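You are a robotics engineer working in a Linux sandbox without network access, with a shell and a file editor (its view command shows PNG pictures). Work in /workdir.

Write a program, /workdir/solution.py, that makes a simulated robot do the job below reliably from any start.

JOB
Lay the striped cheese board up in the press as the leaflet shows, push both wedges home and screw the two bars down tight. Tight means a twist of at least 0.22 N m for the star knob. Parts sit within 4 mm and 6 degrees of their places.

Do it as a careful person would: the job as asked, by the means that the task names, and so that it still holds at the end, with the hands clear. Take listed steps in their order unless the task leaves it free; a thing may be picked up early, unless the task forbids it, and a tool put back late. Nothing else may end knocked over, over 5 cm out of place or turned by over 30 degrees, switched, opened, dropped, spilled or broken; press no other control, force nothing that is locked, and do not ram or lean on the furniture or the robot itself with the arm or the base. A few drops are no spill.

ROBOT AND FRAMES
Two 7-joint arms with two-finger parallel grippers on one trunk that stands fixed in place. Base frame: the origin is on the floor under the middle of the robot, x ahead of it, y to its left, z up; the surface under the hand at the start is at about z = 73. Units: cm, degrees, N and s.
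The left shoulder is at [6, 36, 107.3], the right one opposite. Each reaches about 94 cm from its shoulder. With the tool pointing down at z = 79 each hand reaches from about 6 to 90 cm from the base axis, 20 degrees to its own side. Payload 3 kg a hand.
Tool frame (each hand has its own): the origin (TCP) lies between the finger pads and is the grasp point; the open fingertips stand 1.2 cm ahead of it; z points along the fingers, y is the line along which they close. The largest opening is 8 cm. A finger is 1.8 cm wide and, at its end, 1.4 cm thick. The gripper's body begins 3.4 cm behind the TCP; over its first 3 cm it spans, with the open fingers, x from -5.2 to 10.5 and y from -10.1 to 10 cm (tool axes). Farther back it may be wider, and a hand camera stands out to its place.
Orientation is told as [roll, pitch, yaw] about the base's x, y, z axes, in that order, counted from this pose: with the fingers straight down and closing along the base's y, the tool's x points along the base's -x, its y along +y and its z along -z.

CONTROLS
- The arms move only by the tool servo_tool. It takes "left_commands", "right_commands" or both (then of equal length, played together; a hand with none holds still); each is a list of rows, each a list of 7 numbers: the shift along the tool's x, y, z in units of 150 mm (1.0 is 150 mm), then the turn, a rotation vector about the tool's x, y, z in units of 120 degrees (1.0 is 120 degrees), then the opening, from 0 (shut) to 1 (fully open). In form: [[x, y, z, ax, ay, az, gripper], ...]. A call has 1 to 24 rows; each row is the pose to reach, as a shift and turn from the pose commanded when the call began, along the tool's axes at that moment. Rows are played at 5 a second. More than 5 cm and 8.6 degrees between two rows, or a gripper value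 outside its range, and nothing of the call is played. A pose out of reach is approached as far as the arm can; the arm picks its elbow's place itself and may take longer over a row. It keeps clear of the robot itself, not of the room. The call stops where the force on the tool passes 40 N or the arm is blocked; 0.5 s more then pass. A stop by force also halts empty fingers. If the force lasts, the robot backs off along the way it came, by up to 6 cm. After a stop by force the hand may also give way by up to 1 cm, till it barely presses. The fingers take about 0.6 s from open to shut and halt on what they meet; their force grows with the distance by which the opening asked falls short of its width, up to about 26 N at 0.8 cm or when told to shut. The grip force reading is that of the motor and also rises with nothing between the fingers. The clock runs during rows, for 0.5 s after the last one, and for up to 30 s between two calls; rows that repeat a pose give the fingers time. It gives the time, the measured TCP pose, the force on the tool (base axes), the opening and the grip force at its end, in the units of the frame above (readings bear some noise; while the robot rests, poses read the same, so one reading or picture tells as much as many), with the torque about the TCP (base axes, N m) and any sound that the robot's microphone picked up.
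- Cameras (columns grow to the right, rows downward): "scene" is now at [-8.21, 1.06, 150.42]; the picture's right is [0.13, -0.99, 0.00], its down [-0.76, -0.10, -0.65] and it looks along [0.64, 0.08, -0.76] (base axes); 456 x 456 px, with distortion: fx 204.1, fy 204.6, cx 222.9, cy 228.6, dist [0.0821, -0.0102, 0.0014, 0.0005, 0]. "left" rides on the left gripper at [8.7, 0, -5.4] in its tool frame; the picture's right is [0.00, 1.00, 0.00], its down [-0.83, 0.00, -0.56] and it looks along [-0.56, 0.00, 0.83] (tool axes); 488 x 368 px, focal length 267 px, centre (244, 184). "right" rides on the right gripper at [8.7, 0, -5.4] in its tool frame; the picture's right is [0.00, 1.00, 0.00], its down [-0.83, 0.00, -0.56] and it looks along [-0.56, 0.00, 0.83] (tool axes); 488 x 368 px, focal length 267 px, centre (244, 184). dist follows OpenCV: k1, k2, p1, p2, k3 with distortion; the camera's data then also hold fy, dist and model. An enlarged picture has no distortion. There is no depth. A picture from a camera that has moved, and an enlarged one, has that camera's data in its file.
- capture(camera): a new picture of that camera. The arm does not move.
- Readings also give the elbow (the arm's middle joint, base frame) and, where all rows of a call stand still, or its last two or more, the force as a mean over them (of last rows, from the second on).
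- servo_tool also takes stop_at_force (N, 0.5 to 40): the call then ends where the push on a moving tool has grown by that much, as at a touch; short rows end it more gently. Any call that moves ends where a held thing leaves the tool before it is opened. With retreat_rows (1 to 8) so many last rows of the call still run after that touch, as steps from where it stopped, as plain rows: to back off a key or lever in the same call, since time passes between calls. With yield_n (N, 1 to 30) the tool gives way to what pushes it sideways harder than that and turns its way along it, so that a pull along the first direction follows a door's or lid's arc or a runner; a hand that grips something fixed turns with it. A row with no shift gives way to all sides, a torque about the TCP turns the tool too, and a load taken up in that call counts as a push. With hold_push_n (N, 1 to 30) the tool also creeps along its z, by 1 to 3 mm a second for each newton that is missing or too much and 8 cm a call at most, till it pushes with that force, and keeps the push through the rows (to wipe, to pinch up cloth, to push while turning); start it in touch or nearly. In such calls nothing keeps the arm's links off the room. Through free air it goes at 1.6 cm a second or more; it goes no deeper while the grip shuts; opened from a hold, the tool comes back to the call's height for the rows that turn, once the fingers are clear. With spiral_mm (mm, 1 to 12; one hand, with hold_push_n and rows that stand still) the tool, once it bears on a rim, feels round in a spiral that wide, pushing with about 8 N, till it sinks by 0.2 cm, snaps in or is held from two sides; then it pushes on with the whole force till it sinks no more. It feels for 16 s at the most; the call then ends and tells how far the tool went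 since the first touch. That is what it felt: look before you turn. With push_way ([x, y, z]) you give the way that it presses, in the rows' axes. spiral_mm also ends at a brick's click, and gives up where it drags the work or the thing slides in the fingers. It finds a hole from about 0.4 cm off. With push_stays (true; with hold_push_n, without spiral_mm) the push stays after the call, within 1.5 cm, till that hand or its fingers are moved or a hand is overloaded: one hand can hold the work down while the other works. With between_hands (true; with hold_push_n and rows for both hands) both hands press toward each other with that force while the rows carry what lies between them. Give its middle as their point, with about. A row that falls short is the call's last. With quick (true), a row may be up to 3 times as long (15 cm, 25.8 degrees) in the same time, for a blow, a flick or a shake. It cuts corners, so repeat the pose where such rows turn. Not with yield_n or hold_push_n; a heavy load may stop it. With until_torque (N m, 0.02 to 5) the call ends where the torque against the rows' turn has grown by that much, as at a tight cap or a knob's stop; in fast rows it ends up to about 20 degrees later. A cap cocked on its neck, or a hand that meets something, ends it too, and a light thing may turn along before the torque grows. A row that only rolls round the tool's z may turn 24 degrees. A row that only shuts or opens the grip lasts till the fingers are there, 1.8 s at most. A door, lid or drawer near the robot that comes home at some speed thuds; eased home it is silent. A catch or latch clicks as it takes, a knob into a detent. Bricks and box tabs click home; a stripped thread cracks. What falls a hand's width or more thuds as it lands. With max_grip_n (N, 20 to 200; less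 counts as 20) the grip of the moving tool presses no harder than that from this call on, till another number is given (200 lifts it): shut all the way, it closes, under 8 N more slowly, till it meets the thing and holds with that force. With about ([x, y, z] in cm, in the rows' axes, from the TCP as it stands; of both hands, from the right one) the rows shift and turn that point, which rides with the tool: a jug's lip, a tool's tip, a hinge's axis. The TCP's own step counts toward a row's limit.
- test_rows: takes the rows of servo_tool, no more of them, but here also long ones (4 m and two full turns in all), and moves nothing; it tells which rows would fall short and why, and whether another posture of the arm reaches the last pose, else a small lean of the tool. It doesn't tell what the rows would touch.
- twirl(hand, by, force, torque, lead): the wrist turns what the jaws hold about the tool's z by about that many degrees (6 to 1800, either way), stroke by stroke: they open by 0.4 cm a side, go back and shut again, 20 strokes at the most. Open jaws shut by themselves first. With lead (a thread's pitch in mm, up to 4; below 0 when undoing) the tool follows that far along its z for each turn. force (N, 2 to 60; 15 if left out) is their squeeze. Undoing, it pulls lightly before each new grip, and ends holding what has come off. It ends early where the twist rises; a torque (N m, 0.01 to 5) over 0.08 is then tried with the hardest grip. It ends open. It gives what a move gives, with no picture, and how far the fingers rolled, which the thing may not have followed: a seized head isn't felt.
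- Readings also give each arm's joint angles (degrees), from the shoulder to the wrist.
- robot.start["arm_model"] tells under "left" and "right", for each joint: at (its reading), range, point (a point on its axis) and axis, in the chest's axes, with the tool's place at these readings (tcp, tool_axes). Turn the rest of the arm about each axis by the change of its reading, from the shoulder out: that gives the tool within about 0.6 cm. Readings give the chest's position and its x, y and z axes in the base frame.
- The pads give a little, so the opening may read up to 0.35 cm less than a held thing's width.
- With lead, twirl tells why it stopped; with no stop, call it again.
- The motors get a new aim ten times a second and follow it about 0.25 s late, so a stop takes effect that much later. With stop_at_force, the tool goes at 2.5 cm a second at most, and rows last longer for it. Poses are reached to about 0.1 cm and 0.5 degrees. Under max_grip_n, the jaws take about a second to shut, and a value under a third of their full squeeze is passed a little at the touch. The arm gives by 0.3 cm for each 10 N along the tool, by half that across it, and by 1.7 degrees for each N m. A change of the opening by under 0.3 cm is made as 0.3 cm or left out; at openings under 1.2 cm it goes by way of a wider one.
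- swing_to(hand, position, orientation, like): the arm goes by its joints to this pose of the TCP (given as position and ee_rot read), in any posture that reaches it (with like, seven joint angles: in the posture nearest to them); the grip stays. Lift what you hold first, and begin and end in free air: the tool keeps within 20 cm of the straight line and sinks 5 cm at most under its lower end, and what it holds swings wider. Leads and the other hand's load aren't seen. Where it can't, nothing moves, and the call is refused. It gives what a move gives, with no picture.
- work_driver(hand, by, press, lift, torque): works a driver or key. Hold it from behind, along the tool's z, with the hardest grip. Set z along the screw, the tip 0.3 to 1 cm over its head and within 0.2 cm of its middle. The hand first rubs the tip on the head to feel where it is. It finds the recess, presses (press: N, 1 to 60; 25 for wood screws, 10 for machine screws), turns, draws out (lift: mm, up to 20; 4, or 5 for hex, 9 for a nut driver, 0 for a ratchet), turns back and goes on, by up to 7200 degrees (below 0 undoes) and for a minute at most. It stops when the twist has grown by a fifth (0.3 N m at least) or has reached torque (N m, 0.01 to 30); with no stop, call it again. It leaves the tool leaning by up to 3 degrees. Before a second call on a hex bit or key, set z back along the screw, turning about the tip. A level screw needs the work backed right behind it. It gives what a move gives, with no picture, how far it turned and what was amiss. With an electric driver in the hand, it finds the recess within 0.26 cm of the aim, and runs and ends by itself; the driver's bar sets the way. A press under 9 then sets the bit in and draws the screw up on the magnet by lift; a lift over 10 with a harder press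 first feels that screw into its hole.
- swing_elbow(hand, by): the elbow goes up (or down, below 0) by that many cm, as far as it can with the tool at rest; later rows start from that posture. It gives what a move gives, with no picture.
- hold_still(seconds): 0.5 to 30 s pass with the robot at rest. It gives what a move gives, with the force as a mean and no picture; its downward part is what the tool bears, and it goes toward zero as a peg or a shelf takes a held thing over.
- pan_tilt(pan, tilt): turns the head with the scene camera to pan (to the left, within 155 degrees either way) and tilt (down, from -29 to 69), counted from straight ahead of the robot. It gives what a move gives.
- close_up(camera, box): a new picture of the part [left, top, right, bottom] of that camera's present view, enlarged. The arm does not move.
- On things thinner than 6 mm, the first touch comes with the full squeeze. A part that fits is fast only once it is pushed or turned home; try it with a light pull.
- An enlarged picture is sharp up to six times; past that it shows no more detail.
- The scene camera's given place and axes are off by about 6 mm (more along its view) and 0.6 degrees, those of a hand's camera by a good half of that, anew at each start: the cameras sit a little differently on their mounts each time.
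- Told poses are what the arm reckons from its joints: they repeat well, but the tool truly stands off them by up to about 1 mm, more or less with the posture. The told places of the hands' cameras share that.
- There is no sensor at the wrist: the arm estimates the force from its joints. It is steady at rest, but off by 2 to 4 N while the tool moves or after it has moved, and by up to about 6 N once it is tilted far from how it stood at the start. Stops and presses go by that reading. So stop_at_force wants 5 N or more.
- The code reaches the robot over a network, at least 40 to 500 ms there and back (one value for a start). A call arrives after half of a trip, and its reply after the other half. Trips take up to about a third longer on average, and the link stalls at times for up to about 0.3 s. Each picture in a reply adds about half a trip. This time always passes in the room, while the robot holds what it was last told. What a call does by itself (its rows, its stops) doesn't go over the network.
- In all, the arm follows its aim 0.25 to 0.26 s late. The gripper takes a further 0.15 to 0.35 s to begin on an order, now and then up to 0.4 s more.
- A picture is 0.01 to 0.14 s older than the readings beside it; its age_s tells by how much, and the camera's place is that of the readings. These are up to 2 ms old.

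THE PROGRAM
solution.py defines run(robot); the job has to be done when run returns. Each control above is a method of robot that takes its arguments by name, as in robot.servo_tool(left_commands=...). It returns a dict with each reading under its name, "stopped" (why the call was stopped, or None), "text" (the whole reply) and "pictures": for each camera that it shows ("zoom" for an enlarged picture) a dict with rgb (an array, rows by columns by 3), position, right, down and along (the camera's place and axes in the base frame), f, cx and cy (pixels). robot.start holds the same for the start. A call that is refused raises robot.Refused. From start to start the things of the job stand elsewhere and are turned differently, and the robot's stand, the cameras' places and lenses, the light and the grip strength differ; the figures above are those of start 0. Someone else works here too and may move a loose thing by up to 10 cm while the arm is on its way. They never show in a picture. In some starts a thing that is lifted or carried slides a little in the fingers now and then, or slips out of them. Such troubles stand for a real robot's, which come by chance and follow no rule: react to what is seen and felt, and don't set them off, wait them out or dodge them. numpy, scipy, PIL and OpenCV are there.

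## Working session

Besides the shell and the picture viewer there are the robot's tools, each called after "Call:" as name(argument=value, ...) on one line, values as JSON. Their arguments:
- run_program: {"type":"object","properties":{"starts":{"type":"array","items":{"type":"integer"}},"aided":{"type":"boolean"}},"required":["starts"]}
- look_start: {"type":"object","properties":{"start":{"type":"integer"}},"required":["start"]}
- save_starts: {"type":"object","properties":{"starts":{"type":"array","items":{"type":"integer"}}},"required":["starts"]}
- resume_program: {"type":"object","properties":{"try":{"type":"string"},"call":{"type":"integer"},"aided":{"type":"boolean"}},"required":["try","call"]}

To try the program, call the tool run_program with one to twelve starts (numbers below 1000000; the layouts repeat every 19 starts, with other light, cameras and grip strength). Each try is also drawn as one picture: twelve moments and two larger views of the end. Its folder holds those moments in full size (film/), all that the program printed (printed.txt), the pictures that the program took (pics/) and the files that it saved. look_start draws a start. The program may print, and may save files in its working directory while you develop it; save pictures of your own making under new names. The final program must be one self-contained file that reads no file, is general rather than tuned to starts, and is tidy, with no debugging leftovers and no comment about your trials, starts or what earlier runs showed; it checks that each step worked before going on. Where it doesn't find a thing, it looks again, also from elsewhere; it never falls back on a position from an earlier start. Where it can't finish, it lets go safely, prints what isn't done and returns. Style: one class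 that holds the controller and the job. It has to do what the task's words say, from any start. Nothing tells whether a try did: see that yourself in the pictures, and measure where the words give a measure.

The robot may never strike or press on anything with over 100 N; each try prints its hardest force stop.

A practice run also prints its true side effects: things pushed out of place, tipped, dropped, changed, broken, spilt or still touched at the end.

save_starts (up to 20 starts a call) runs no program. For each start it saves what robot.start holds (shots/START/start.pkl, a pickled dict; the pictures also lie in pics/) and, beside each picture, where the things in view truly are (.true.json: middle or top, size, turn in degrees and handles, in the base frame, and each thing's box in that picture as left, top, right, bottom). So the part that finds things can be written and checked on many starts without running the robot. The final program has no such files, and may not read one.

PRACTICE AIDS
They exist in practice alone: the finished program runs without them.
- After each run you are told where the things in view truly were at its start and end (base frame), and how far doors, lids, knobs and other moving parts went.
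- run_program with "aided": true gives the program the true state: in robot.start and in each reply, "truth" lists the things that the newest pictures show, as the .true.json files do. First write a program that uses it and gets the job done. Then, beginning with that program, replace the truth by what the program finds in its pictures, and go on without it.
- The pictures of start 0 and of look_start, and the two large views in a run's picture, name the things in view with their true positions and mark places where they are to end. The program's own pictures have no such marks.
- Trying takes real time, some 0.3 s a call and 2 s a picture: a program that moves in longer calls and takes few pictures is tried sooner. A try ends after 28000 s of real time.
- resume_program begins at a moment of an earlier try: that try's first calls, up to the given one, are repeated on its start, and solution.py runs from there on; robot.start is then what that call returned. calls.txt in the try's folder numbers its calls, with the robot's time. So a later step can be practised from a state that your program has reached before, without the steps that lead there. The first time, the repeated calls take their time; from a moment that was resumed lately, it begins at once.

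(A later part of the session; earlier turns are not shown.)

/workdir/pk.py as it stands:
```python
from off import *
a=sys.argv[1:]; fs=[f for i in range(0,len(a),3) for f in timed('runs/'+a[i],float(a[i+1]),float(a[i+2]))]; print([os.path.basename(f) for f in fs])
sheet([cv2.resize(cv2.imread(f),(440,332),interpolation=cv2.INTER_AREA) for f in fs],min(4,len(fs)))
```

```bash
cd /workdir && cat src/67_regrip.py src/89_dev.py src/90_run.py
```

```text
    # ---------------------------------------------------------------- parts that lie badly

    def ways_out(self, hand, part):
        """Level directions that bring a part into the open and within reach, the best first."""
        skin = carry(part.at, part.shape.skin)
        others = self.obstacles(part.at[:3, 3], 200, part).points
        fixed = np.vstack([self.ground, self.clutter, carry(self.press, PRESS.skin)]
                          + [carry(other.at, other.shape.skin) for other in self.seated])
        trees = [(cKDTree(points[points[:, 2] > skin[:, 2].min() + height, :2]), enough, weight)
                 for points, height, enough, weight in (
                     (fixed, 0.7, 3, 1.0), (others, 0.7, 3, 0.3), (others, 6, 12, 0.3))]

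        def openness(points):
            reach = np.linalg.norm((points.mean(0) - self.shoulder[hand])[:2])
            return (sum(weight * np.minimum(tree.query(points[:, :2])[0], enough).mean()
                        for tree, enough, weight in trees)
                    + 0.5 * self.ground_at(points)[1].mean() - 0.3 * max(reach - 76, 0))

        def merit(way):
            lengthwise = abs(way @ part.at[:3, 0]) * bool(part.shape.ends)
            return sum(openness(skin + way * k) for k in (1, 2, 3, 4.5)) - 1.5 * lengthwise

        return sorted(np.insert(circle(1, 24), 2, 0, 1), key=merit, reverse=True)[:7]

    def dragging(self, hand, part, way):
        """The pose and opening with which a fingertip bears on a part, with room to draw it."""
        skin, obstacles = carry(part.at, part.shape.skin), self.obstacles(part.at[:3, 3], 34, part)
        top = np.r_[skin[skin[:, 2] > skin[:, 2].max() - 0.7, :2].mean(0), skin[:, 2].max()]
        if part.shape.ends:
            top = part.at[:3, 3] + UP * (np.abs(part.at[2, 1:3]) @ part.shape.half[1:])
        outward, best = unit(np.cross(UP, self.shoulder[hand] - top)), None
        for lean, askew, yaw, behind, (opening, pieces) in itertools.product(
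                (0, 15, 28, 37, 45), (0, -18, 18), range(0, 360, 12),
                (-0.3,) if part.shape.ends else (0.7, 0, -0.7),
                ((0, (0, 2)), (WIDEST, (0,)), (WIDEST, (2,)))):
            tool = self.hand_pose((0, 0, 0), yaw, turn(UP * askew) @ outward * lean)
            tips = carry(tool, np.vstack([hand_shape(opening).solids[k][0] for k in pieces]))
            low = tips[:, 2].min()
            tool[:3, 3] = top - behind * way - np.r_[tips[tips[:, 2] < low + 0.15, :2].mean(0), low]
            cost = (lean / 100 + 0.1 * bool(opening) + 0.5 * abs(tool[2, 1]) - 0.7 * behind
                    + 0.3 * max(self.stretch(hand, tool) + 1.5 - WRIST_REACH, 0))
            if best and best.cost <= cost or not self.comfortable(hand, tool):
                continue
            for care, weight in ((0.5, 3), (1.2, 0.5), (2.2, 0.2)):
                room = min(self.headroom(pose(way * k) @ tool, opening, obstacles, care) + k / 4
                           for k in (0, 4.5))
                cost += weight * np.clip(0.5 - room, 0, 2.5)
            if cost < (best.cost if best else 6):
                best = Record(tool=tool, opening=opening, way=way, cost=cost)
        return best

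    def drag(self, part):
        """Draws a hemmed-in part into the open with a fingertip on its top.

        It is then looked for like a lost one, since its neighbours may have moved along.
        """
        hand, self.lost = self.nearest_hand(part.at), part
        plans = (self.dragging(hand, part, way) for way in self.ways_out(hand, part))
        plan = next(filter(None, plans), None)
        if plan is None:
            raise InterruptedError(f"a {part.kind} lies where no hand can get at it")
        self.log("drag", part.kind, plan.way, plan.cost, plan.opening, self.heading(hand, plan.tool)[:2])  # DEV
        self.opening[hand] = plan.opening
        self.travel(hand, raised(plan.tool, 3))
        self.touch(hand, raised(plan.tool, -1.5), 5, 0.2)
        start = self.tool(hand)
        stroke = np.r_[0, 0:4.6:0.35, 4.2:2.2:-0.35] if part.shape.ends else np.r_[0, 0:5.5:0.3]
        self.play(hand, [pose(plan.way * k) @ start for k in stroke],
                  hold_push_n=7, push_way=(-start[2, :3]).tolist())
        self.log("dragged", (self.tool(hand) - plan.tool)[:3, 3], (start - plan.tool)[2, 3], self.force(hand), self.reading["stopped"])  # DEV
        self.move(hand, raised(self.tool(hand), 3), 1.0)
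        part.at, part.misses = pose(plan.way * 0.8 * stroke[-1]) @ part.at, 0

    def hand_over(self):
        """Passes a beam that lay on its side to the other hand, which takes it the right way up."""
        giver, part, shape = self.held.hand, self.held.part, self.held.part.shape
        taker, offset = OTHER[giver], -self.held.grip[0, 3]
        lean = np.array([SIDE[giver] * 45, 0, 0])
        self.travel(giver, self.hand_pose((50 + offset, 0, BENCH + 24), 180, -lean))
        self.regard_load()
        at = self.tool(giver) @ self.held.grip
        wanted = inverse(self.hand_pose((0, 0, 0), 0, lean)) @ at
        grasp = min((self.grasp_in(shape, stance, max(shape.offset, 9.5 - offset), shape.depth)
                     for stance in shape.stances),
                    key=lambda grasp: np.linalg.norm(turn_of(wanted @ grasp.tool)))
        self.opening[taker] = grasp.width + 1.2
        self.go_over(taker, at @ grasp.tool @ pose((0, 0, -14)))
        self.settle(taker, at @ grasp.tool @ pose((0, 0, -3)))
        if not self.touch(taker, at @ grasp.tool, 9, 0.45):
            self.jaws(taker, 0, max_grip_n=200)
        self.log("handover", self.width(taker), grasp.width, self.reading[taker + "_ee_rot"], self.force(taker), self.force(giver))  # DEV
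        if abs(self.width(taker) - grasp.width) < 0.5:
            self.held = Record(**vars(grasp), hand=taker, part=part)
        empty = OTHER[self.held.hand]
        self.jaws(empty, max(self.width(empty), grasp.width) + 1.2)
        self.move(empty, self.tool(empty) @ pose((0, 0, -14)), 2.0)
        self.park(empty)
        self.regard_load()

    def free_spots(self, shape, axes, near):
        """Poses in which a part, so turned, would lie on bare level ground; the nearest first."""
        spots = self.level_grid((34, -46), (80, 47), 2.0, 0).reshape(-1, 3)
        outline = thinned(shape.skin @ axes.T * (1, 1, 0), 2.0)
        outline = thinned((outline[:, None] + corners((-1.5, -1.5, 0), (1.5, 1.5, 0)))
                          .reshape(-1, 3), 2.0)
        points = (spots[:, None] + outline).reshape(-1, 3)
        heights, seen = (values.reshape(len(spots), -1) for values in self.ground_at(points))
        gaps = cKDTree(self.obstacles(near, 200).points[:, :2]).query(points[:, :2])[0]
        gaps = gaps.reshape(len(spots), -1).min(1)
        spots[:, 2] = np.median(heights, 1) - (shape.points @ axes.T)[:, 2].min()
        costs = (np.linalg.norm(spots - near, axis=1) + 60 * np.ptp(heights, axis=1)
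                 + 60 * (1 - seen.mean(1)) - 8 * np.minimum(gaps, 3))
        low, high = np.percentile(self.ground[:, :2], (1, 99), axis=0)
        inside = ((points[:, :2] > low) & (points[:, :2] < high - 3)).reshape(len(spots), -1).all(1)
        fit = inside & (gaps > 1.1) & (np.ptp(heights, axis=1) < 0.8) & (seen.mean(1) > 0.6)
        return [pose(spot, axes) for spot in spots[fit][np.argsort(costs[fit])]]

    @staticmethod
    def ways_to_rest(shape, grip):
        """How a part so gripped can be laid on level ground, the most nearly upright way first.

        Each way is given as its cost and as the upward direction in the tool's frame.
        """
        ups, ways = shape.ups @ grip[:3, :3].T, [(200, -UP)]
        tilts = arccos(np.max([shape.ups @ twin[:3, 2] for twin in shape.twins], 0))
        for ease in (0, 6, 12):
            leans = np.radians(np.maximum(arccos(-ups[:, 2:]) - ease, 0))
            eased = np.sin(leans) * unit(ups * (1, 1, 0)) - np.cos(leans) * UP
            spare = ((hand_shape(0).body @ eased.T).min(0)
                     - (carry(grip, shape.points) @ eased.T).min(0))
            costs = tilts + ease + 17 * leans[:, 0] + 4 * np.maximum(1.5 - spare, 0)
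            fit = (leans[:, 0] < 1) & (spare > 0.35)
            ways += zip(costs[fit], eased[fit])
        return sorted(ways, key=lambda way: way[0])

    def resting_poses(self, step):
        """Places to put the held part down where the hand that is to seat it can take it."""
        held, shape, seat = self.held, self.held.part.shape, self.press @ step.seat
        shoulders = np.array([self.shoulder[hand] for hand in (held.hand, self.nearest_hand(seat))])
        near = shoulders.mean(0) * (1, 0.7, 0) + (52, 0, BENCH)

        def strain(tool):
            along = abs((tool @ held.grip)[:3, 0] @ seat[:3, 0]) * bool(shape.ends)
            return self.winding(held.hand, pose(near) @ tool) / 150 - along + abs(tool[0, 2])

        def handy(at):
            reaches = np.linalg.norm((shoulders - at[:3, 3])[:, :2], axis=1)
            return (37 < reaches.min() and reaches.max() < 75
                    and self.comfortable(held.hand, at @ inverse(held.grip)))

        for _, up in self.ways_to_rest(shape, held.grip):
            way = self.hand_pose((0, 0, 0), 0, swing(FINGERS_DOWN @ up, UP))
            for tool in sorted((turned(way, UP * yaw) for yaw in range(0, 360, 30)), key=strain):
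                spots = self.free_spots(shape, (tool @ held.grip)[:3, :3], near)
                yield from itertools.islice(filter(handy, spots), 25)

    def put_aside(self, step):
        """Sets the held part down in the open, to be taken anew."""
        held = self.held
        for at in self.resting_poses(step):
            tool = at @ inverse(held.grip)
            if self.headroom(tool, held.width + 1, self.obstacles(at[:3, 3], 34)) > 0:
                break
        else:
            raise RuntimeError(f"there is no room to put a {held.part.kind} down")
        self.log("put aside", at[:3, 3], at[:3, 2], self.heading(held.hand, tool)[:2])  # DEV
        self.travel(held.hand, raised(tool, 5))
        self.touch(held.hand, raised(tool, 0.6), 8, 0.5)
        self.touch(held.hand, raised(self.tool(held.hand), -1.4), 5, 0.2)
        if self.width(held.hand) < 0.8:
            raise InterruptedError(f"the {held.part.kind} slipped out")
        if self.tool(held.hand)[2, 3] > tool[2, 3] + 1.3:
            self.clutter = np.vstack([self.clutter, carry(at, held.part.shape.skin)])
            raise InterruptedError("something lies where the bench was bare")
        held.part.at = self.tool(held.hand) @ held.grip
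        self.loose.append(held.part)
        self.let_go(held.hand)

    def change_grip(self, step):
        shape, grip = self.held.part.shape, self.held.grip
        if shape.ends and max(-(grip @ twin)[2, 2] for twin in shape.twins) < 0.5:
            self.hand_over()
        else:
            self.put_aside(step)

    def log(self, *what):  # DEV
        print("%.0f" % self.reading["t"], *[np.round(w, 2) if isinstance(w, (float, np.floating, np.ndarray)) else w for w in what], file=open("log.txt", "a"))  # DEV

    def truth_error(self, part):  # DEV
        things = [t for t in getattr(self.robot, "last_truth", None) or () if part.kind in t["name"].split()]  # DEV
        if not things: return ""  # DEV
        t = min(things, key=lambda t: np.linalg.norm(part.at[:3, 3] - t["centre"]))  # DEV
        return "ERR %s yaw %s tilt %s" % (np.round(part.at[:3, 3] - t["centre"], 2), t["yaw"], t["tilt"])  # DEV

    def checkpoint(self):  # DEV
        import pickle  # DEV
        slim = lambda parts: [(p.kind, p.at, p.score) for p in parts]  # DEV
        state = {k: getattr(self, k) for k in ("mount_error", "balance", "press", "ground", "far_edge", "clutter", "decoys", "leaflets")}  # DEV
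        pickle.dump((state, slim(self.loose), slim(self.seated)), open("state%d.pkl" % len(self.seated), "wb"))  # DEV
        self.log("CHECKPOINT", len(self.seated), "call", self.robot.calls)  # DEV

    def restore(self):  # DEV
        if not STATE: return False  # DEV
        import pickle, base64, zlib  # DEV
        state, loose, seated = pickle.loads(zlib.decompress(base64.b64decode(STATE)))  # DEV
        vars(self).update(state); self.ground = np.float64(self.ground); self.clutter = np.float64(self.clutter); self.ground_tree = cKDTree(self.ground[:, :2])  # DEV
        self.loose, self.seated = ([Record(kind=k, shape=SHAPES[k], at=at, score=s, misses=0, doubts=0) for k, at, s in parts] for parts in (loose, seated))  # DEV
        for step, part in zip(self.steps, self.seated): step.done, step.part = True, part  # DEV
        return True  # DEV


class Spy:  # DEV
    def __init__(self, robot): self.robot, self.calls, self.last_truth, self.start, self.Refused = robot, 0, None, robot.start, robot.Refused  # DEV
    def __getattr__(self, name):  # DEV
        def call(**options):  # DEV
            reply = getattr(self.robot, name)(**options); self.calls += 1  # DEV
            if name in ("capture", "close_up"): self.last_truth = reply.get("truth")  # DEV
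            odd = {k: str(v)[:110] for k, v in reply.items() if k not in self.start and not any(w in k for w in ("truth", "rolled", "strokes", "mean", "allow", "taken"))}  # DEV
            if odd or "limit" in str(reply.get("stopped")): print("   call", self.calls, odd, reply.get("stopped"), file=open("log.txt", "a"))  # DEV
            return reply  # DEV
        return call  # DEV
STATE, STOP_AFTER, TIME_CAP, WANTED = None, 99, 3300, lambda job, step: True  # DEV
def run(robot):
    np.set_printoptions(precision=2, suppress=True, linewidth=200); robot = Spy(robot)  # DEV
    CheeseBoardJob(robot).run()
```

```bash
cd /workdir && cat src/70_job.py
```

```text
    # ---------------------------------------------------------------- putting in place

    def placing(self, hand, grasp, step):
        """The tool's pose that lands a part so gripped for its step, or None if there is none."""
        if (not grasp.trusted or step.kind == "knob" and abs(grasp.grip[0, 3]) > 0.3
                or step.kind == "wedge" and abs(grasp.grip[1, 1]) < 0.95):
            return None
        tools = [self.press @ step.landing @ twin @ inverse(grasp.grip)
                 for twin in SHAPES[step.kind].twins]
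        tools = [tool for tool in tools if angle_between(tool[:3, 2], -UP) < step.lean]
        for tool in sorted(tools, key=lambda tool: self.winding(hand, tool)):
            if self.comfortable(hand, tool) and self.headroom(
                    tool, grasp.width + 0.4, self.obstacles(tool[:3, 3], 22), 0.4) > -0.35:
                return tool
        return None

    def place_press(self, at):
        for part in self.seated:
            part.at = at @ inverse(self.press) @ part.at
        self.press = at

    def look_at_press(self, hand, also=()):
        """Finds the press anew, since it stands loose; gives the two views."""
        def refined(guess):
            blockers = [moved_planes(guess @ inverse(self.press), planes)
                        for planes in self.solids(self.seated + list(also))[5:]]
            guesses = [turned(guess, UP * yaw) for yaw in (-1.5, 0, 1.5)]
            at = self.hunt(views, PRESS, guesses, (1.2, 1.2, 0), 0.23, 1, blockers)[0]
            at = self.fit(views, PRESS, at, 0.3, SLIDING, blockers)
            self.log("press", hand, at[:3, 3], turn_of(at)[2], self.support(views, PRESS, at, blockers))  # DEV
            return Record(at=at, score=self.support(views, PRESS, at, blockers))

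        views = self.look_twice(hand, carry(self.press, corners((-12, -13, 0), (12, 13, 3))),
                                (0, 7, 0))
        finds = [refined(self.press)]
        if finds[0].score < 0.45:
            far = [turned(self.press, UP * yaw) for yaw in range(-30, 31, 3)]
            finds += map(refined, self.hunt(views, PRESS, far, (11, 11, 0), 0.47, 3))
        best = max(finds, key=lambda find: find.score)
        if best.score > LEAST_SCORE:
            self.place_press(best.at)
        return views

    def aim(self, step):
        """Holds the part near its landing and measures both; gives the tool's pose there."""
        held, views = self.held, []
        above = raised(self.placing(held.hand, held, step), step.clear + 1.5)
        for aside in (-4.5, 4.5) if step.kind == "bar" else (0,):
            go = self.hover if aside else self.travel
            go(held.hand, above @ pose((0, aside, 0)))
            views.append(self.regard_load())
            load = carry(self.tool(held.hand) @ held.grip, 1.06 * held.part.shape.skin)
            ahead = carry(inverse(views[-1].camera), load)[:, 2] > 1
            mask_out(views[-1], project(views[-1], load[ahead]))
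        blockers = self.solids(self.seated)[5:]
        fits = [self.fit(views, PRESS, at, 0.25, RESTING, blockers) for at in [self.press]
                + self.hunt(views, PRESS, [self.press], (0.5, 0.5, 0), 0.1, 1, blockers)]
        scores = [self.support(views, PRESS, at, blockers) for at in fits]
        at = fits[1] if scores[1] > scores[0] + 0.03 else fits[0]
        self.log("aim", held.hand, (at - self.press)[:3, 3], turn_of(at)[2], self.support(views, PRESS, at, blockers), at is fits[0])  # DEV
        if max(scores) > 0.3:
            self.place_press(at)
        else:
            self.look_at_press(OTHER[held.hand])
        return self.placing(held.hand, held, step)

    def set_down(self, step):
        """Feels the held part down onto its landing, each further time a little beside it."""
        held, hand, tool = self.held, self.held.hand, self.aim(step)
        if tool is None:
            return
        nudge = np.array(step.nudges[step.tries % len(step.nudges)])
        step.tries += 1
        tool = turned(pose(self.press[:3, :2] @ nudge[:2]) @ tool, UP * nudge[2])
        if np.linalg.norm((tool - self.tool(hand))[:2, 3]) > 1.5:
            self.travel(hand, raised(tool, step.clear + 1.5))
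        self.settle(hand, raised(tool, step.clear + 1))
        self.touch(hand, raised(tool, -0.4), 5, 0.25)
        short = self.tool(hand)[2, 3] - tool[2, 3]
        self.log("down", short, (self.tool(hand) - tool)[:2, 3], self.force(hand), self.reading["stopped"] and self.reading["stopped"][25:70])  # DEV
        before = held.grip
        if held.part.shape.ends or self.width(hand) < 0.8:
            self.regard_load()
        if (short > 0.5 or abs(turn_of(held.grip @ inverse(before))[1]) > 2
                or step.kind == "wedge" and not self.start_wedge(hand)
                or step.kind == "knob" and not self.start_thread(hand)):
            self.move(hand, raised(self.tool(hand), step.clear + 1.5 - short), 1.0)
            held.trusted = step.tries % 4 > 0
            return
        held.part.at = self.tool(hand) @ held.grip
        if step.kind != "knob":
            self.let_go(hand, 0.55)
        self.finish(hand, held.part, step)

    def on_track(self, part, step):
        """Whether a part lies rightly turned between its landing and its seat."""
        at = inverse(self.press) @ part.at
        offset = (at - step.seat)[:3, 3]
        if step.kind == "knob":
            return np.linalg.norm(offset[:2]) < 0.8 and abs(offset[2]) < 1 and at[2, 2] > 0.85
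        track = np.array([[step.seat[:3, 3], step.landing[:3, 3] + 0.01]])
        return (off_lines(at[None, :3, 3], track).min() < (0.7 if step.kind == "bar" else 0.35)
                and any(close(step.seat, at @ twin, 3, 10) for twin in part.shape.twins))

    def pose_at_press(self, hand, place):
        """A hand, this one if it can, and its pose at a place in the press, closing along x."""
        for hand, yaw in itertools.product((hand, OTHER[hand]), (-90, 90)):
            tool = self.press @ self.hand_pose(place, yaw * SIDE[hand])
            if self.comfortable(hand, tool):
                return hand, tool
        raise RuntimeError("the press is out of reach")

    def push_strip(self, hand, step):
        """Slides a strip against the others with the flanks of both fingers."""
        flank = SHAPES[step.kind].half[1] + 0.9
        begin, end = max(step.landing[1, 3] - flank - 0.5, -9.65), step.seat[1, 3] - flank
        hand, tool = self.pose_at_press(hand, (0, begin, FINGERTIP + 0.5))
        way = self.press[:3, 1]
        self.opening[hand] = 5.2
        self.travel(hand, raised(tool, 4))
        self.settle(hand, raised(tool, 2.2))
        self.touch(hand, tool, 7, 0.45)
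        tool = self.tool(hand)
        self.touch(hand, pose(way * (end - begin + 0.12)) @ tool, 6, 0.25)
        self.log("pushed", hand, carry(inverse(self.press), self.tool(hand)[:3, 3]) - (0, end, 1.72), self.force(hand), bool(self.reading["stopped"]))  # DEV
        eased = pose(-0.25 * way) @ self.tool(hand)
        self.play(hand, [eased] + self.line(hand, eased, raised(eased, 4), 1.5))

    def press_wedge(self, hand, step):
        """Pushes a wedge down with the shut fingers till it sinks no more."""
        hand, tool = self.pose_at_press(hand, step.seat[:3, 3] + UP * (WEDGE.half[2] + FINGERTIP))
        self.opening[hand] = 0
        self.travel(hand, raised(tool, 3.5))
        self.touch(hand, tool, 5, 0.25)
        for force in (20, 30, 30, 30):
            height = self.tool(hand)[2, 3]
            self.play(hand, [self.tool(hand)] * 10, hold_push_n=force)
            self.log("wedge", force, (self.tool(hand) - tool)[:3, 3], self.force(hand))  # DEV
            if force == 30 and height - self.tool(hand)[2, 3] < 0.08:
                break
        self.move(hand, raised(tool, 5), 1.0)

    def start_wedge(self, hand):
        """Pushes the held wedge into its pocket, so that it cannot tip; True if it went in."""
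        start = self.tool(hand)
        self.touch(hand, raised(start, -2.1), 33, 0.25)
        self.log("started", (self.tool(hand) - start)[:3, 3], self.force(hand), self.reading["stopped"])  # DEV
        return self.tool(hand)[2, 3] < start[2, 3] - 0.5

    def start_thread(self, hand):
        """Turns the held knob a little way down its stud; True if it then withstands a pull."""
        start = self.tool(hand)
        axis = pose((start @ self.held.grip)[:3, 3])
        self.play(hand, [axis @ spin(-UP * angle) @ inverse(axis) @ start
                         for angle in (0, *range(0, 121, 8))], hold_push_n=5)
        self.log("started", (self.tool(hand) - start)[:3, 3], self.force(hand), self.reading["stopped"])  # DEV
        self.move(hand, raised(self.tool(hand), 0.15), 0.1)
        start = self.tool(hand); self.log("eased", self.force(hand))  # DEV
        holds = self.touch(hand, raised(self.tool(hand), 1.4), 6, 0.07)
        self.log("pulled", holds, (self.tool(hand) - start)[:3, 3], self.force(hand), self.reading["stopped"])  # DEV
        return holds and self.width(hand) > 3

    def twirl(self, hand, angle, squeeze):
        """Turns the knob between the fingers unless its twist rises; gives how far they rolled."""
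        self.held = None
        self.reading = self.robot.twirl(hand=hand, by=angle, force=squeeze, torque=TWIST, lead=LEAD)
        self.log("twirl", self.reading["fingers rolled"], carry(inverse(self.press), self.tool(hand)[:3, 3]), self.reading[hand + "_joint angles"][2], self.reading["stopped"])  # DEV
        return self.reading["fingers rolled"]

    def run_down(self, hand):
        """Spins the held knob most of the way down its stud and leaves it."""
        for _ in range(2):
            self.twirl(hand, RUN_DOWN / 2, 15)
        self.let_go(hand)

    def wring(self, hand):
        """Turns a knob on with the hardest grip till the fingers slip; True if it felt tight."""
        idle, twists = self.twist(hand), []
        self.jaws(hand, 0, max_grip_n=200)
        while len(twists) < 8 and self.width(hand) > 3:
            self.move(hand, turned(self.tool(hand), -9 * UP))
            twists.append(self.twist(hand) - idle)
            if len(twists) >= 3 and np.mean(twists[-3:]) > TIGHT:
                self.log("wrung", idle, np.array(twists))  # DEV
                return True
        self.log("not wrung", idle, np.array(twists))  # DEV
        return False

    def turn_tight(self, hand):
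        """Turns the knob between the fingers tight; gives how far it went, or None if it failed."""
        rolled = 0
        for _ in range(6):
            rolled += self.twirl(hand, 360, 30)
            if self.wring(hand):
                return rolled
            if self.width(hand) < 3:
                break
        return None

    def tighten(self, step):
        """Takes a knob on its stud by two flats and turns it tight; gives by how much it went."""
        hand, part = self.nearest_hand(self.press @ step.seat), step.part
        self.straighten(hand)
        part.at = pose((self.press @ step.seat)[:3, 3])
        if self.inspect(part) < 0.3 or not self.on_track(part, step):
            self.look_at_press(hand)
            part.at = self.press @ step.seat
        tool = min((self.hand_pose(np.r_[part.at[:2, 3], (self.press @ step.seat)[2, 3] + 0.8],
                                   bearing(part.at[:3, 0]) + yaw) for yaw in range(0, 360, 60)),
                   key=lambda tool: self.winding(hand, tool))
        self.opening[hand] = 5.4
        self.travel(hand, raised(tool, 3.5))
        self.settle(hand, raised(tool, 3))
        self.touch(hand, tool, 7, 0.45)
        if self.tool(hand)[2, 3] > tool[2, 3] + 0.6:
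            self.move(hand, raised(tool, 4), 1.0)
            raise InterruptedError("the fingers find no room round a knob")
        give = self.turn_tight(hand)
        self.let_go(hand)
        return give

    def go_round_knobs(self, steps):
        """Tightens the knobs in turn till none gives any more, since each loads its neighbour."""
        firm = 0
        for step in steps * 6:
            give = None
            with self.patience():
                give = self.tighten(step)
            firm = firm + 1 if give is not None and give < 45 else 0
            if firm == len(steps):
                return
        raise RuntimeError("a knob does not stay tight")

    def finish(self, hand, part, step):
        """Takes a landed part the rest of its way, then looks whether it sits in its seat."""
        self.lost = step.part = part
        part.at = self.press @ step.landing
        self.loose.append(part)
        try:
            if step.kind == "knob" and self.held:
                self.run_down(hand)
            elif step.kind == "knob":
                self.tighten(step)
            elif step.kind == "wedge":
                self.press_wedge(hand, step)
            elif step.kind != "bar":
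                self.push_strip(hand, step)
            part.at = self.press @ step.seat
            hand = min(SIDE, key=lambda hand: np.linalg.norm((self.tool(hand) - part.at)[:3, 3]))
            views = self.look_at_press(hand, [part])
        finally:
            self.loose.pop()
        part.at = self.press @ step.seat
        found = self.refound(views, part)
        self.log("confirm", step.kind, (found.at - part.at)[:3, 3], turn_of(inverse(part.at) @ found.at), found.score, self.truth_error(part))  # DEV
        if found.score < 0.3:
            return
        self.lost = None
        offset = (found.at - part.at)[:3, 3] * (UP if step.kind in ("bar", "knob") else 1)
        if self.on_track(found, step) and np.linalg.norm(offset) < 0.35:
            self.seated.append(part)
            step.done = True
        else:
            self.loose.append(found)
            self.stray = found

    # ---------------------------------------------------------------- the job

    @staticmethod
    def plan():
        """The leaflet's steps: where in the press each part is set down, and where it ends."""
        def step(kind, seat, beside, clear, lean, nudges, depth=None):
            return Record(kind=kind, seat=seat, landing=pose(beside) @ seat, clear=clear, lean=lean,
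                          nudges=[(0, 0, 0)] * 2 + nudges, depth=depth or SHAPES[kind].depth,
                          tries=0, searched=False, part=None, done=False)

        along = [(x, 0, 0) for x in (0.12, -0.12, 0.24, -0.24)]
        around = [(x, y, 0) for radius in (0.12, 0.22, 0.32)
                  for x, y in circle(radius, 4)[[0, 2, 1, 3]]]
        edges = FENCE - np.cumsum([2 * SHAPES[kind].half[1] for kind in PATTERN])
        seats = [pose(SHAPES[kind].half * (0, 1, 1) + (0, edge, 0))
                 for kind, edge in zip(PATTERN, edges)]
        steps = [step(kind, seat, (0, -1.9, 0), 2.4, 14, along)
                 for kind, seat in zip(PATTERN[:-1], seats)]
        steps += [step(PATTERN[-1], seats[-1], (0, -0.25, 0.75), 1.9, 4, along, 0.75)]
        steps += [step("wedge", pose((x, -9.8, 2.3), turn(UP * -90)), UP * 1.5, 1.2, 26, along)
                  for x in (3.3, -3.3)]
        steps += [step("bar", pose((x, 0, 3.4), turn(UP * 90)), UP * 0, 3.5, 14,
                       [(0, 0, 0.4), (0, 0, -0.4)] + around) for x, _ in STUDS[::2]]
        steps += [step("knob", pose((*STUDS[k], 5.75)), UP * 0.62, 0.7, 5, around)
                  for k in range(4)]
        return steps

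    def advance(self, step):
        """Does the next thing that brings a step nearer to its end."""
        self.log("joints", *[np.round(self.reading[h + "_joint angles"][:3]) for h in SIDE])  # DEV
        if self.held:
            if self.placing(self.held.hand, self.held, step) is None:
                self.change_grip(step)
            else:
                self.set_down(step)
        elif self.lost or not self.lying(step.kind):
            self.search_again(step.kind, self.lost.at if self.lost else self.press)
            if not self.lying(step.kind):
                if step.searched:
                    raise RuntimeError(f"no {step.kind} is to be found")
                step.searched, self.decoys = True, []
            on_press = [part for part in self.lying(step.kind) if self.over_press(part.at)]
            self.lost, self.stray = None, on_press[0] if on_press else None
        else:
            self.take_up(step)

    def carry_out(self, step):
        self.log("STEP", step.kind, step.seat[:3, 3])  # DEV
        for _ in range(45):
            pause = self.troubled or not self.held
            with self.patience():
                for hand in SIDE if pause else ():
                    self.straighten(hand)
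                self.advance(step)
            if self.held and self.width(self.held.hand) < 0.8:
                self.lost, self.lost.at = self.held.part, self.tool(self.held.hand)
                self.held = None
            if step.done:
                self.checkpoint()  # DEV
                return
            if self.reading["t"] > TIME_CAP: break  # DEV
        raise RuntimeError(f"a {step.kind} will not go to its place")

    def clear_hands(self):
        """Lowers what is held till it rests, lets go and parks both hands."""
        if self.held:
            hand = self.held.hand
            with contextlib.suppress(self.robot.Refused):
                self.touch(hand, raised(self.tool(hand), BENCH - self.tool(hand)[2, 3]), 6, 0.5)
                self.let_go(hand)
        for hand in SIDE if self.clutter is not None else ():
            with contextlib.suppress(InterruptedError, self.robot.Refused):
                self.park(hand)

    def get_ready(self):
        if self.restore(): return  # DEV
        for _ in range(3):
            with self.patience():
                return self.get_to_know_bench()
        raise RuntimeError("the cameras do not make out the press")

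    def run(self):
        steps = self.plan()
        self.steps = steps  # DEV
        try:
            self.get_ready()
            self.checkpoint()  # DEV
            for step in steps:
                if step.done or not WANTED(self, step): continue  # DEV
                if len(self.seated) >= STOP_AFTER: raise RuntimeError("enough")  # DEV
                self.carry_out(step)
            self.go_round_knobs(steps[-4:])
        except Exception as trouble:
            import traceback; self.log(traceback.format_exc())  # DEV
            left = [step.kind + " strip" * (step.kind in PATTERN)
                    for step in steps if not step.done]
            print(f"Stopped: {trouble}. Not done: {', '.join(left + ['tightening'])}.")
        self.clear_hands()
```

```bash
cd /workdir && python3 pk.py 029_start31 1292 1306 029_start40 983 1012
```

```text
['776_zoom.png', '779_zoom.png', '782_left.png', '665_zoom.png', '667_right.png', '676_zoom.png', '678_zoom.png']
```

View /workdir/m.png

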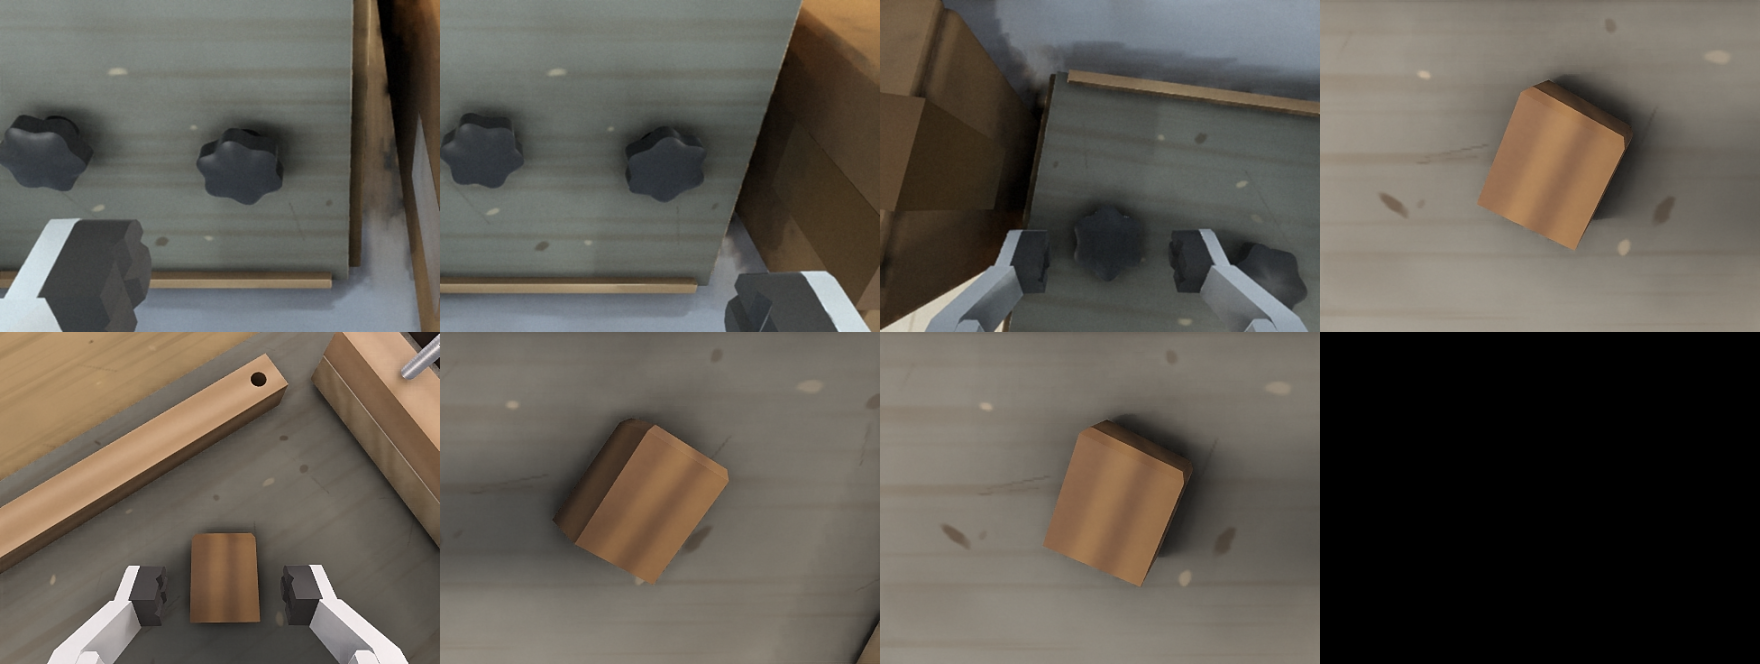

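View /workdir/runs/029_start31/film/00_0s.png

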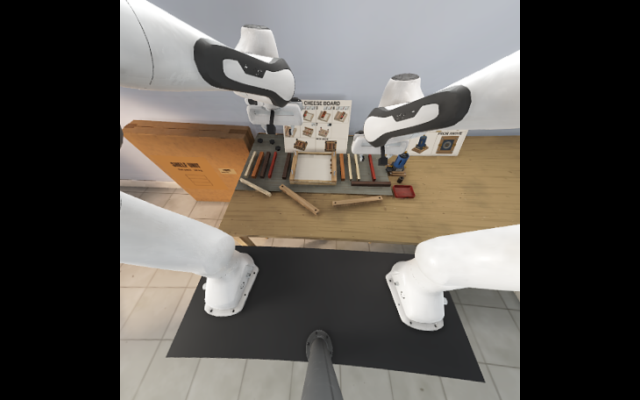

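```bash
cd /workdir && cat src/48_relief.py src/55_stock.py; cat off.py
```

```text
    # ---------------------------------------------------------------- the relief of the bench

    def half_bench(self, hand, shift=0):
        """The rows and columns of places from which a hand sees its half of the bench."""
        x, y = self.press[:2, 3]
        return (x + np.array([12, -4 - shift, -22 - 2 * shift]),
                y + SIDE[hand] * (np.arange(4, 50, 7) + shift))

    def overfly(self, hand, rows, columns):
        """Overlapping pictures of the bench, taken along a zigzag."""
        views, farthest = [], self.press[0, 3] + 12
        for row, x in enumerate(np.clip(rows, 30, farthest)):
            for stop, y in enumerate(columns[::-1 if row % 2 else 1]):
                tool = self.hand_pose((x + 2.5 * (-1) ** stop, y, OVERHEAD), 0,
                                      (0, 0.41 * (farthest - x), 0))
                self.rest(hand, self.within_reach(hand, tool))
                views.append(self.picture(hand))
        return views

    @staticmethod
    def texture(view):
        """The fine detail of a view at half size, with the same contrast everywhere."""
        small = cv2.resize(view.lab, None, fx=0.5, fy=0.5, interpolation=cv2.INTER_AREA)
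        fine = small - cv2.GaussianBlur(small, (0, 0), 2.5)
        fine /= np.sqrt(cv2.blur(np.sum(fine ** 2, 2), (5, 5)) + 0.7 ** 2)[..., None]
        return fine * cv2.erode(view.free, np.ones((9, 9)))[::2, ::2, None]

    def sweep_heights(self, view, others):
        """For every other pixel, the height at which the other views agree with it, or NaN."""
        own, *textures = (self.texture(v) for v in [view] + others)
        marks = np.float32([(60, 10), (180, 10), (180, 90), (60, 90)])
        eye = view.camera[2, 3]
        levels = eye - 1 / np.linspace(1 / (eye - BENCH + 3), 1 / 8, 110)
        likeness = []
        for level in levels:
            points = on_level(view, 2 * marks + 0.5, level)
            warped = sum(cv2.warpPerspective(texture, cv2.getPerspectiveTransform(
                np.float32(project(other, points) - 0.5) / 2, marks), own.shape[1::-1])
                for other, texture in zip(others, textures))
            likeness.append(cv2.blur(cv2.transform(warped * own, np.ones((1, 3))), (7, 7)))
        best, peak = np.argmax(likeness, 0), np.max(likeness, 0)
        rival = np.max([layer * (np.abs(best - k) > 3) for k, layer in enumerate(likeness)], 0)
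        clear = (peak > 1.1) & (rival < 0.7 * peak) & (best > 0)
        return np.where(clear, np.float32(levels)[best], np.nan)

    def relief(self, views):
        """Points on the edges of things, where several views agree, and on all surfaces seen."""
        edges, surfaces = [], []
        for view in views:
            near = sorted(views, key=lambda v: np.linalg.norm(v.camera[:3, 3] - view.camera[:3, 3]))
            view.heights = self.sweep_heights(view, near[1:4])
            slope = np.sqrt(sum(np.sum(cv2.Sobel(view.lab, -1, *way) ** 2, 2)
                                for way in ((1, 0), (0, 1))))
            sharp = (slope > 0.6 * cv2.dilate(slope, np.ones((19, 19))))[::2, ::2]
            rows, columns = np.nonzero(np.isfinite(view.heights))
            pixels = 2 * np.column_stack([columns, rows])
            points = on_level(view, pixels, view.heights[rows, columns, None])
            steep = rays(view, pixels)[:, 2] < -0.25
            edges.append(thinned(points[steep & sharp[rows, columns]], 0.4))
            surfaces.append(thinned(points[steep], 0.9))
        return agreed(edges, 0.4, 3), agreed(surfaces, 0.9, 2)

    # ---------------------------------------------------------------- keeping track of the bench

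    def get_to_know_bench(self):
        """Calibrates both cameras and finds the parts, the bare ground and what is in the way."""
        self.mount_error, self.balance = {}, {}
        for hand in SIDE:
            self.rest(hand, self.parking(hand))
        self.press, views, heights = self.spot_press(), [], []
        for hand in SIDE:
            ring, others = self.circle_press(hand), self.overfly(hand, *self.half_bench(hand))
            self.calibrate(hand, ring, others)
            views += [self.view_of(view.picture, hand) for view in others]
            heights.append(self.press[2, 3])
            del ring, others
            self.rest(hand, self.parking(hand))
        self.press[2, 3] = np.mean(heights)
        edges, surfaces = self.relief(views)
        self.map_ground(surfaces)
        self.map_leaflets(edges)
        doubts = self.take_stock(views, surfaces)
        self.map_ground(surfaces)
        self.map_clutter(edges, surfaces)
        self.settle_doubts(doubts)

    def known(self, but=None):
        return [part for part in self.loose + self.seated if part is not but]

    def lying(self, kind):
        return [part for part in self.loose if part.kind == kind]

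    def missing(self):
        return COUNTS - Counter(part.kind for part in self.known())

    def forget(self, part):
        self.loose = [other for other in self.loose if other is not part]

    def take_stock(self, views, surfaces):
        """Adds sure finds of missing parts to the loose ones; gives those that are less sure."""
        def sure(part):
            return part.score > SURE_SCORE and (part.shape.ends or part.at[2, 2] > 0.97)

        def accept(finds):
            for part in filter(sure, finds):
                if self.missing()[part.kind]:
                    self.loose.append(part)
                    self.log("found", part.kind, part.at[:3, 3], round(bearing(part.at[:3, 0])), round(angle_between(part.at[:3, 2], UP)), part.score)  # DEV
            return [part for part in finds if not sure(part)]

        kinds = [kind for kind in BEAMS if self.missing()[kind]]
        doubts = accept(self.find_beams(views, kinds, self.known())) if kinds else []
        for kind in ("knob", "wedge"):
            if self.missing()[kind]:
                doubts += accept(self.find_small(views, kind, surfaces, self.known()))
        return doubts

    def settle_doubts(self, doubts):
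        """Looks closely at the likeliest of some finds, as long as such parts are missing."""
        doubts = [part for part in doubts if self.missing()[part.kind]]
        for part in self.without_doubles(doubts, self.known())[:6]:
            if (self.missing()[part.kind] and self.inspect(part) > 0.42
                    and self.without_doubles([part], self.known())):
                self.loose.append(part)
        self.clutter = self.clutter[self.unexplained(self.clutter, self.loose, 1.1)]

    def map_ground(self, surfaces):
        mat = self.press[2, 3] - PRESS_FOOT
        bare = (np.abs(surfaces[:, 2] - (BENCH + mat) / 2) < 1.4) & self.unexplained(
            surfaces, self.loose, 1.5)
        feet = []
        for part in self.loose:
            skin = carry(part.at, part.shape.skin)
            feet.append(skin[skin[:, 2] < min(skin[:, 2].min() + 0.4, mat + 0.5)])
        self.ground = np.vstack([surfaces[bare]] + feet)
        self.ground_tree = cKDTree(self.ground[:, :2])
        self.far_edge = np.percentile(self.ground[:, 0], 99) - 2

    def map_leaflets(self, edges):
        """Notes where the slanting leaflets stand, since their drawings look like the parts.

        A sheet that is seen far to one side is taken to go on out of sight.
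        """
        tall = edges[edges[:, 2] > self.press[2, 3] + 3]
        spots = np.insert(tall[:, 1:], 2, 1, 1)
        trios = self.chance.integers(len(tall), size=(400, 3))
        planes = (np.linalg.pinv(spots[trios]) @ tall[trios, :1])[..., 0]
        slanting = (np.abs(planes[:, 0]) < 0.6) & (np.abs(planes[:, 1] - 0.6) < 0.35)
        near = (np.abs(spots @ planes.T - tall[:, :1]) < 1) & slanting
        on = near[:, near.sum(0).argmax()]
        plane, columns = np.linalg.pinv(spots[on]) @ tall[on, 0], []
        seen = tall[np.abs(spots @ plane - tall[:, 0]) < 1.6, 1]
        for side in (-1, 1):
            covered = False
            for y in side * np.arange(0.35, 90, 0.7):
                covered = covered and abs(y) > 42 or all(
                    np.sum(np.abs(seen - y - aside) < 4.5) > 5 for aside in (-4.5, 4.5))
                columns += [y] if covered else []
        self.leaflets = np.reshape([(plane @ (y, z, 1), y, z) for y in columns
                                    for z in np.arange(BENCH, tall[on, 2].max())], (-1, 3))

    def map_clutter(self, edges, surfaces):
        """Keeps what else stands on the bench, with the unseen room behind and over tall things."""
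        mat = self.press[2, 3] - PRESS_FOOT
        edges = edges[(edges[:, 2] > mat + 0.8) & self.unexplained(edges, self.loose, 1.1)]
        plain = surfaces[(surfaces[:, 2] > mat + 3) & self.unexplained(surfaces, self.loose, 3.5)]
        if len(edges):
            plain = plain[cKDTree(edges).query(plain)[0] > 2.5]
        points = np.vstack([edges, plain])
        points = points[cKDTree(points).query_ball_point(points, 1.6, return_length=True) > 5]
        tall = thinned(points[points[:, 2] > mat + 4.5], 1.5)
        behind = np.vstack([tall + (step, 0, 0) for step in np.arange(1.5, 16, 1.5)])
        points = np.vstack([points, behind[~self.ground_at(behind)[1]]])
        points[:, 2] += np.clip(1.2 * (points[:, 2] - mat - 7), 0, 4)
        points = np.vstack([points, self.leaflets])
        self.clutter = thinned(points[np.argsort(-points[:, 2])], (0.7, 0.7, 1000))

    def ground_at(self, points):
        """The height of the bare bench or mat under each point, and whether it was seen there."""
        distances, nearest = self.ground_tree.query(points[:, :2], 7)
        return np.median(self.ground[nearest, 2], 1), distances[:, 2] < 2.5

    def search_again(self, kind, at):
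        """Searches round a pose, then all the bench from ever new places, for a kind of part."""
        first, (x, y) = self.nearest_hand(at), at[:2, 3]
        rounds = [(first, (min(x, 80) - np.array([2, 11]), np.clip(y, -42, 42) + np.r_[-10:11:7]))]
        rounds += [(hand, self.half_bench(hand, shift + self.chance.uniform(0, 2)))
                   for shift in (1, 4, -3) for hand in (first, OTHER[first])]
        for count, (hand, places) in enumerate(rounds):
            self.log("searching", kind, hand)  # DEV
            self.jaws(hand, WIDEST)
            self.travel(hand, self.parking(hand))
            self.straighten(hand)
            views = self.overfly(hand, *places)
            self.loose = [part for part in self.loose if self.still_there(views, part)]
            doubts = self.take_stock(views, self.relief(views)[1])
            self.settle_doubts(doubts)
            if not self.missing()[kind] or count > 1 and self.lying(kind):
                return

    def still_there(self, views, part):
        """Whether a known part is where it was, as far as the views can tell."""
        points = carry(part.at, part.shape.points)
        views = self.best_views(views, points, 7)[::2]
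        views = [view for view in views if self.in_sight(view, points).mean() > 0.7]
        if len(views) < 2 or np.linalg.norm(views[0].camera[:2, 3] - part.at[:2, 3]) > 28:
            return True
        found = self.polished(views, [part], self.blockers(views, points, self.known(part)), 1)
        return found.score > 0.45
import glob,pickle,json,sys,time,os
os.environ['OPENBLAS_NUM_THREADS']='1'
_s=''.join(open(f).read() for f in sorted(glob.glob('/workdir/src/[0-8]*.py'))); open('/workdir/lib.py','w').write(_s)
exec(compile(_s,'/workdir/lib.py','exec'))
np.set_printoptions(precision=2,suppress=True,linewidth=200)
class Fake:
    def __init__(s,n): s.start=pickle.load(open(f'/workdir/shots/{n%19}/start.pkl','rb'))
    def capture(s,camera): return s.start
def unslim(j,h,d):
    T=d['told']; v=j.view_of(dict(rgb=d['rgb'],position=T[:3,3],right=T[:3,0],down=T[:3,1],along=T[:3,2],f=d['focal'],cx=d['centre'][0]+.5,cy=d['centre'][1]+.5),h); return v
def load(run):
    n=int(run.split('start')[1]); d=pickle.load(open(run+'/survey.pkl','rb')); j=CheeseBoardJob(Fake(n)); j.log=lambda *a:None
    j.press,j.balance,j.mount_error=d['press'],d['balance'],d['mount']; rebalance(j)
    return j,[unslim(j,h,v) for h,v in d['V']],truth(n)
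def truth(n):
    seen={}
    for c in ['scene','left','right']:
        for t in json.load(open(f'/workdir/shots/{n%19}/pics/000_{c}.true.json'))['things']:
            w=t['name'].split(); t['kind']=w[0] if 'strip' in w else w[-1]; seen[tuple(t['centre'])]=t
    return list(seen.values())
def draw(j,v,parts,sc=1):
    im=cv2.resize(np.ascontiguousarray(v.picture['rgb'][...,::-1]),None,fx=sc,fy=sc,interpolation=cv2.INTER_CUBIC)
    for p in parts:
        e=j.visible_edges(v,p.shape,p.at)
        for u in project(v,carry(p.at,e[:,0])): cv2.circle(im,tuple((((u+.5)*sc-.5)*8).astype(int)),7,(255,255,0),-1,cv2.LINE_AA,3)
    return im
def sheet(ims,cols):
    ims=ims+[ims[0]*0]*(-len(ims)%cols); cv2.imwrite('/workdir/m.png',np.vstack([np.hstack(ims[i:i+cols]) for i in range(0,len(ims),cols)]))
def tint(j,V,p):
    j.colour_fit(j.best_views(V,carry(p.at,p.shape.points),5),p.kind,p.at); return j.last_tint
def compare(j,V,F,T,kinds):
    T=[t for t in T if t['kind'] in kinds]; used=set(); good=[]
    for p in F:
        c=[(np.linalg.norm(p.at[:3,3]-t['centre']),i) for i,t in enumerate(T) if t['kind']==p.kind]; e,i=min(c)
        if e<.4: used.add(i); good.append(p)
        else: print('  EXTRA',p.kind,p.at[:3,3],p.at[:3,0],'%.2f e=%.2f'%(p.score,e))
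        if e<.4 and p.shape is not WIDE and abs(angle_between(p.at[:3,2]*(np.sign(p.at[2,2]) if p.kind in BEAMS else 1),UP)-T[i]['tilt'])>6: print('  TILT',p.kind,p.at[:3,3],p.at[:3,2],T[i]['tilt'])
    for i,t in enumerate(T):
        if i not in used: print('  MISSED',t['kind'],t['centre'],t['tilt'])
    print('  ',' '.join('%s %.2f'%(k,min(p.score for p in good if p.kind==k)) for k in kinds if any(p.kind==k for p in good)))
def topview(P,k=3,sc=2):
    Q=P[(P[:,0]>20.5)&(P[:,0]<110)&(abs(P[:,1])<74)]; Q=Q[np.argsort(Q[:,2])]
    H=np.zeros((90*k,150*k),np.uint8); H[((110-Q[:,0])*k).astype(int),((75-Q[:,1])*k).astype(int)]=np.clip(np.sqrt(np.maximum(Q[:,2]-72.5,.1)/25)*255,1,255)
    im=cv2.applyColorMap(H,cv2.COLORMAP_TURBO); im[H==0]=0; return cv2.resize(im,None,fx=sc,fy=sc,interpolation=0)
def load2(run):
    j,V,T=load(run); E,S,H=pickle.load(open(run+'/relief.pkl','rb'))
    for v,h in zip(V,H): v.heights=h
    return j,V,T,E,S
def pic(f):
    d=json.load(open(f[:-3]+'json')); d['rgb']=cv2.imread(f)[...,::-1]; return d
def rawviews(run):
    n=int(run.split('start')[1]); j=CheeseBoardJob(Fake(n)); j.log=lambda *a:print(*[np.round(w,2) if isinstance(w,(float,np.floating,np.ndarray)) else w for w in a])
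    fs=sorted(glob.glob(run+'/pics/*.png')); fs=fs[[i for i,f in enumerate(fs) if 'zoom' in f][0]+1:]; k=21 if int(run.split('/')[1][:3])>=14 else 9
    return j,{h:[j.view_of(pic(f),h) for f in fs if h in f][:8+k] for h in SIDE}
def load3(run):
    n=int(run.split('start')[1]); j=CheeseBoardJob(Fake(n)); j.log=print
    if os.path.exists(run+'/state0.pkl'):
        d,loose,_=pickle.load(open(run+'/state0.pkl','rb')); d['loose']=loose
    else: d=pickle.load(open(run+'/stock.pkl','rb'))
    vars(j).update(d); j.ground_tree=cKDTree(j.ground[:,:2])
    j.loose=[Record(kind=k,shape=SHAPES[k],at=levelled(at,16/SHAPES[k].half[0]),score=s,misses=0,doubts=0) for k,at,s in d['loose']]
    return j
def why(j,p,step,n=5):
    ob=j.obstacles(p.at[:3,3],34,p); R=[]
    for g in j.grasps(p,step.depth):
        for h in SIDE:
            tool=p.at@g.tool
            if j.comfortable(h,tool):
                o=j.span(p.shape,inverse(g.tool))+.5; rs=[room_below(moved_planes(tool,pl),ob.points,.4*(ob.berths+.5*(k>=4))) for k,(_,pl) in enumerate(hand_shape(round(o,1)).solids)]
                k=np.argmin(rs); pl=moved_planes(tool,hand_shape(round(o,1)).solids[k][1])
                R.append((j.headroom(tool,o,ob,.4),h,g,k,pl,np.array(rs)))
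    print(len(R),'comfortable')
    for r,h,g,k,pl,rs in sorted(R,key=lambda r:-r[0])[:n]:
        i=np.argmin([room_below(pl,ob.points[i:i+1],.4*(ob.berths[i:i+1]+.5*(k>=4))) for i in range(len(ob.points))])
        print('  %.1f'%r,h,'%.0f'%j.heading(h,p.at@g.tool)[0],j.heading(h,p.at@g.tool)[1].round(),k,ob.points[i],rs.round(1))
def picfiles(run):
    return sorted((f for f in glob.glob(run+'/pics/*.png') if not os.path.basename(f).startswith('000')),key=lambda f:int(os.path.basename(f).split('_')[0]))
def timed(run,t0,t1):
    ts=[float(l.split()[1]) for l in open(run+'/calls.txt') if l.split()[-1] in('capture','close_up')]; fs=picfiles(run); assert len(ts)==len(fs),(len(ts),len(fs))
    return [f for t,f in zip(ts,fs) if t0<=t<=t1]
def state(run,k):
    n=int(run.split('start')[1]); j=CheeseBoardJob(Fake(n)); j.log=lambda *a:None
    d,lo,se=pickle.load(open(run+'/state%d.pkl'%k,'rb')); vars(j).update(d); j.ground_tree=cKDTree(j.ground[:,:2])
    if 'leaflets' not in d: j.leaflets,j.decoys=j.decoys,[]
    j.loose,j.seated=([Record(kind=k,shape=SHAPES[k],at=at,score=s,misses=0,doubts=0) for k,at,s in P] for P in (lo,se)); return j
def views_at(j,run,t0,t1,hand,width=8.0):
    j.reading=dict(j.reading); j.reading[hand+'_gripper_width']=width
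    return [j.view_of(pic(f),hand) for f in timed(run,t0,t1)]
def parts_of(j,V,p,bl=()):
    s=j.support(V,p.shape,p.at,bl); e=[round(j.support(V,x,p.at,bl),2) for x in p.shape.ends]; c=j.colour_fit(V,p.kind,p.at,bl)
    print(p.kind,p.at[:3,3],p.at[:3,2],'score %.2f sup %.2f'%(p.score,s),e,'col %.2f'%c,'plain %.2f'%j.plainness(V,p.shape,p.at))
def part(kind,at): return Record(kind=kind,shape=SHAPES[kind],at=at,score=.5,misses=0,doubts=0)
def rebalance(j):
    for h in j.balance: j.balance[h]=j.balance[h]*np.array([1.036,1.004,.96])
    return j
def survey(run,recal=False):
    """job and the 42 survey views of a full run"""
    j=state(run,0); fs=picfiles(run); fs=fs[[i for i,f in enumerate(fs) if 'zoom' in f][0]+1:]; V=[]
    for h in SIDE:
        P=[pic(f) for f in fs if h in os.path.basename(f)][:29]
        if recal:
            j.mount_error.pop(h); j.balance.pop(h); W=[j.view_of(p,h) for p in P]; j.calibrate(h,W[:8],W[8:])
        V+=[j.view_of(p,h) for p in P[8:]]
    return j,V
```

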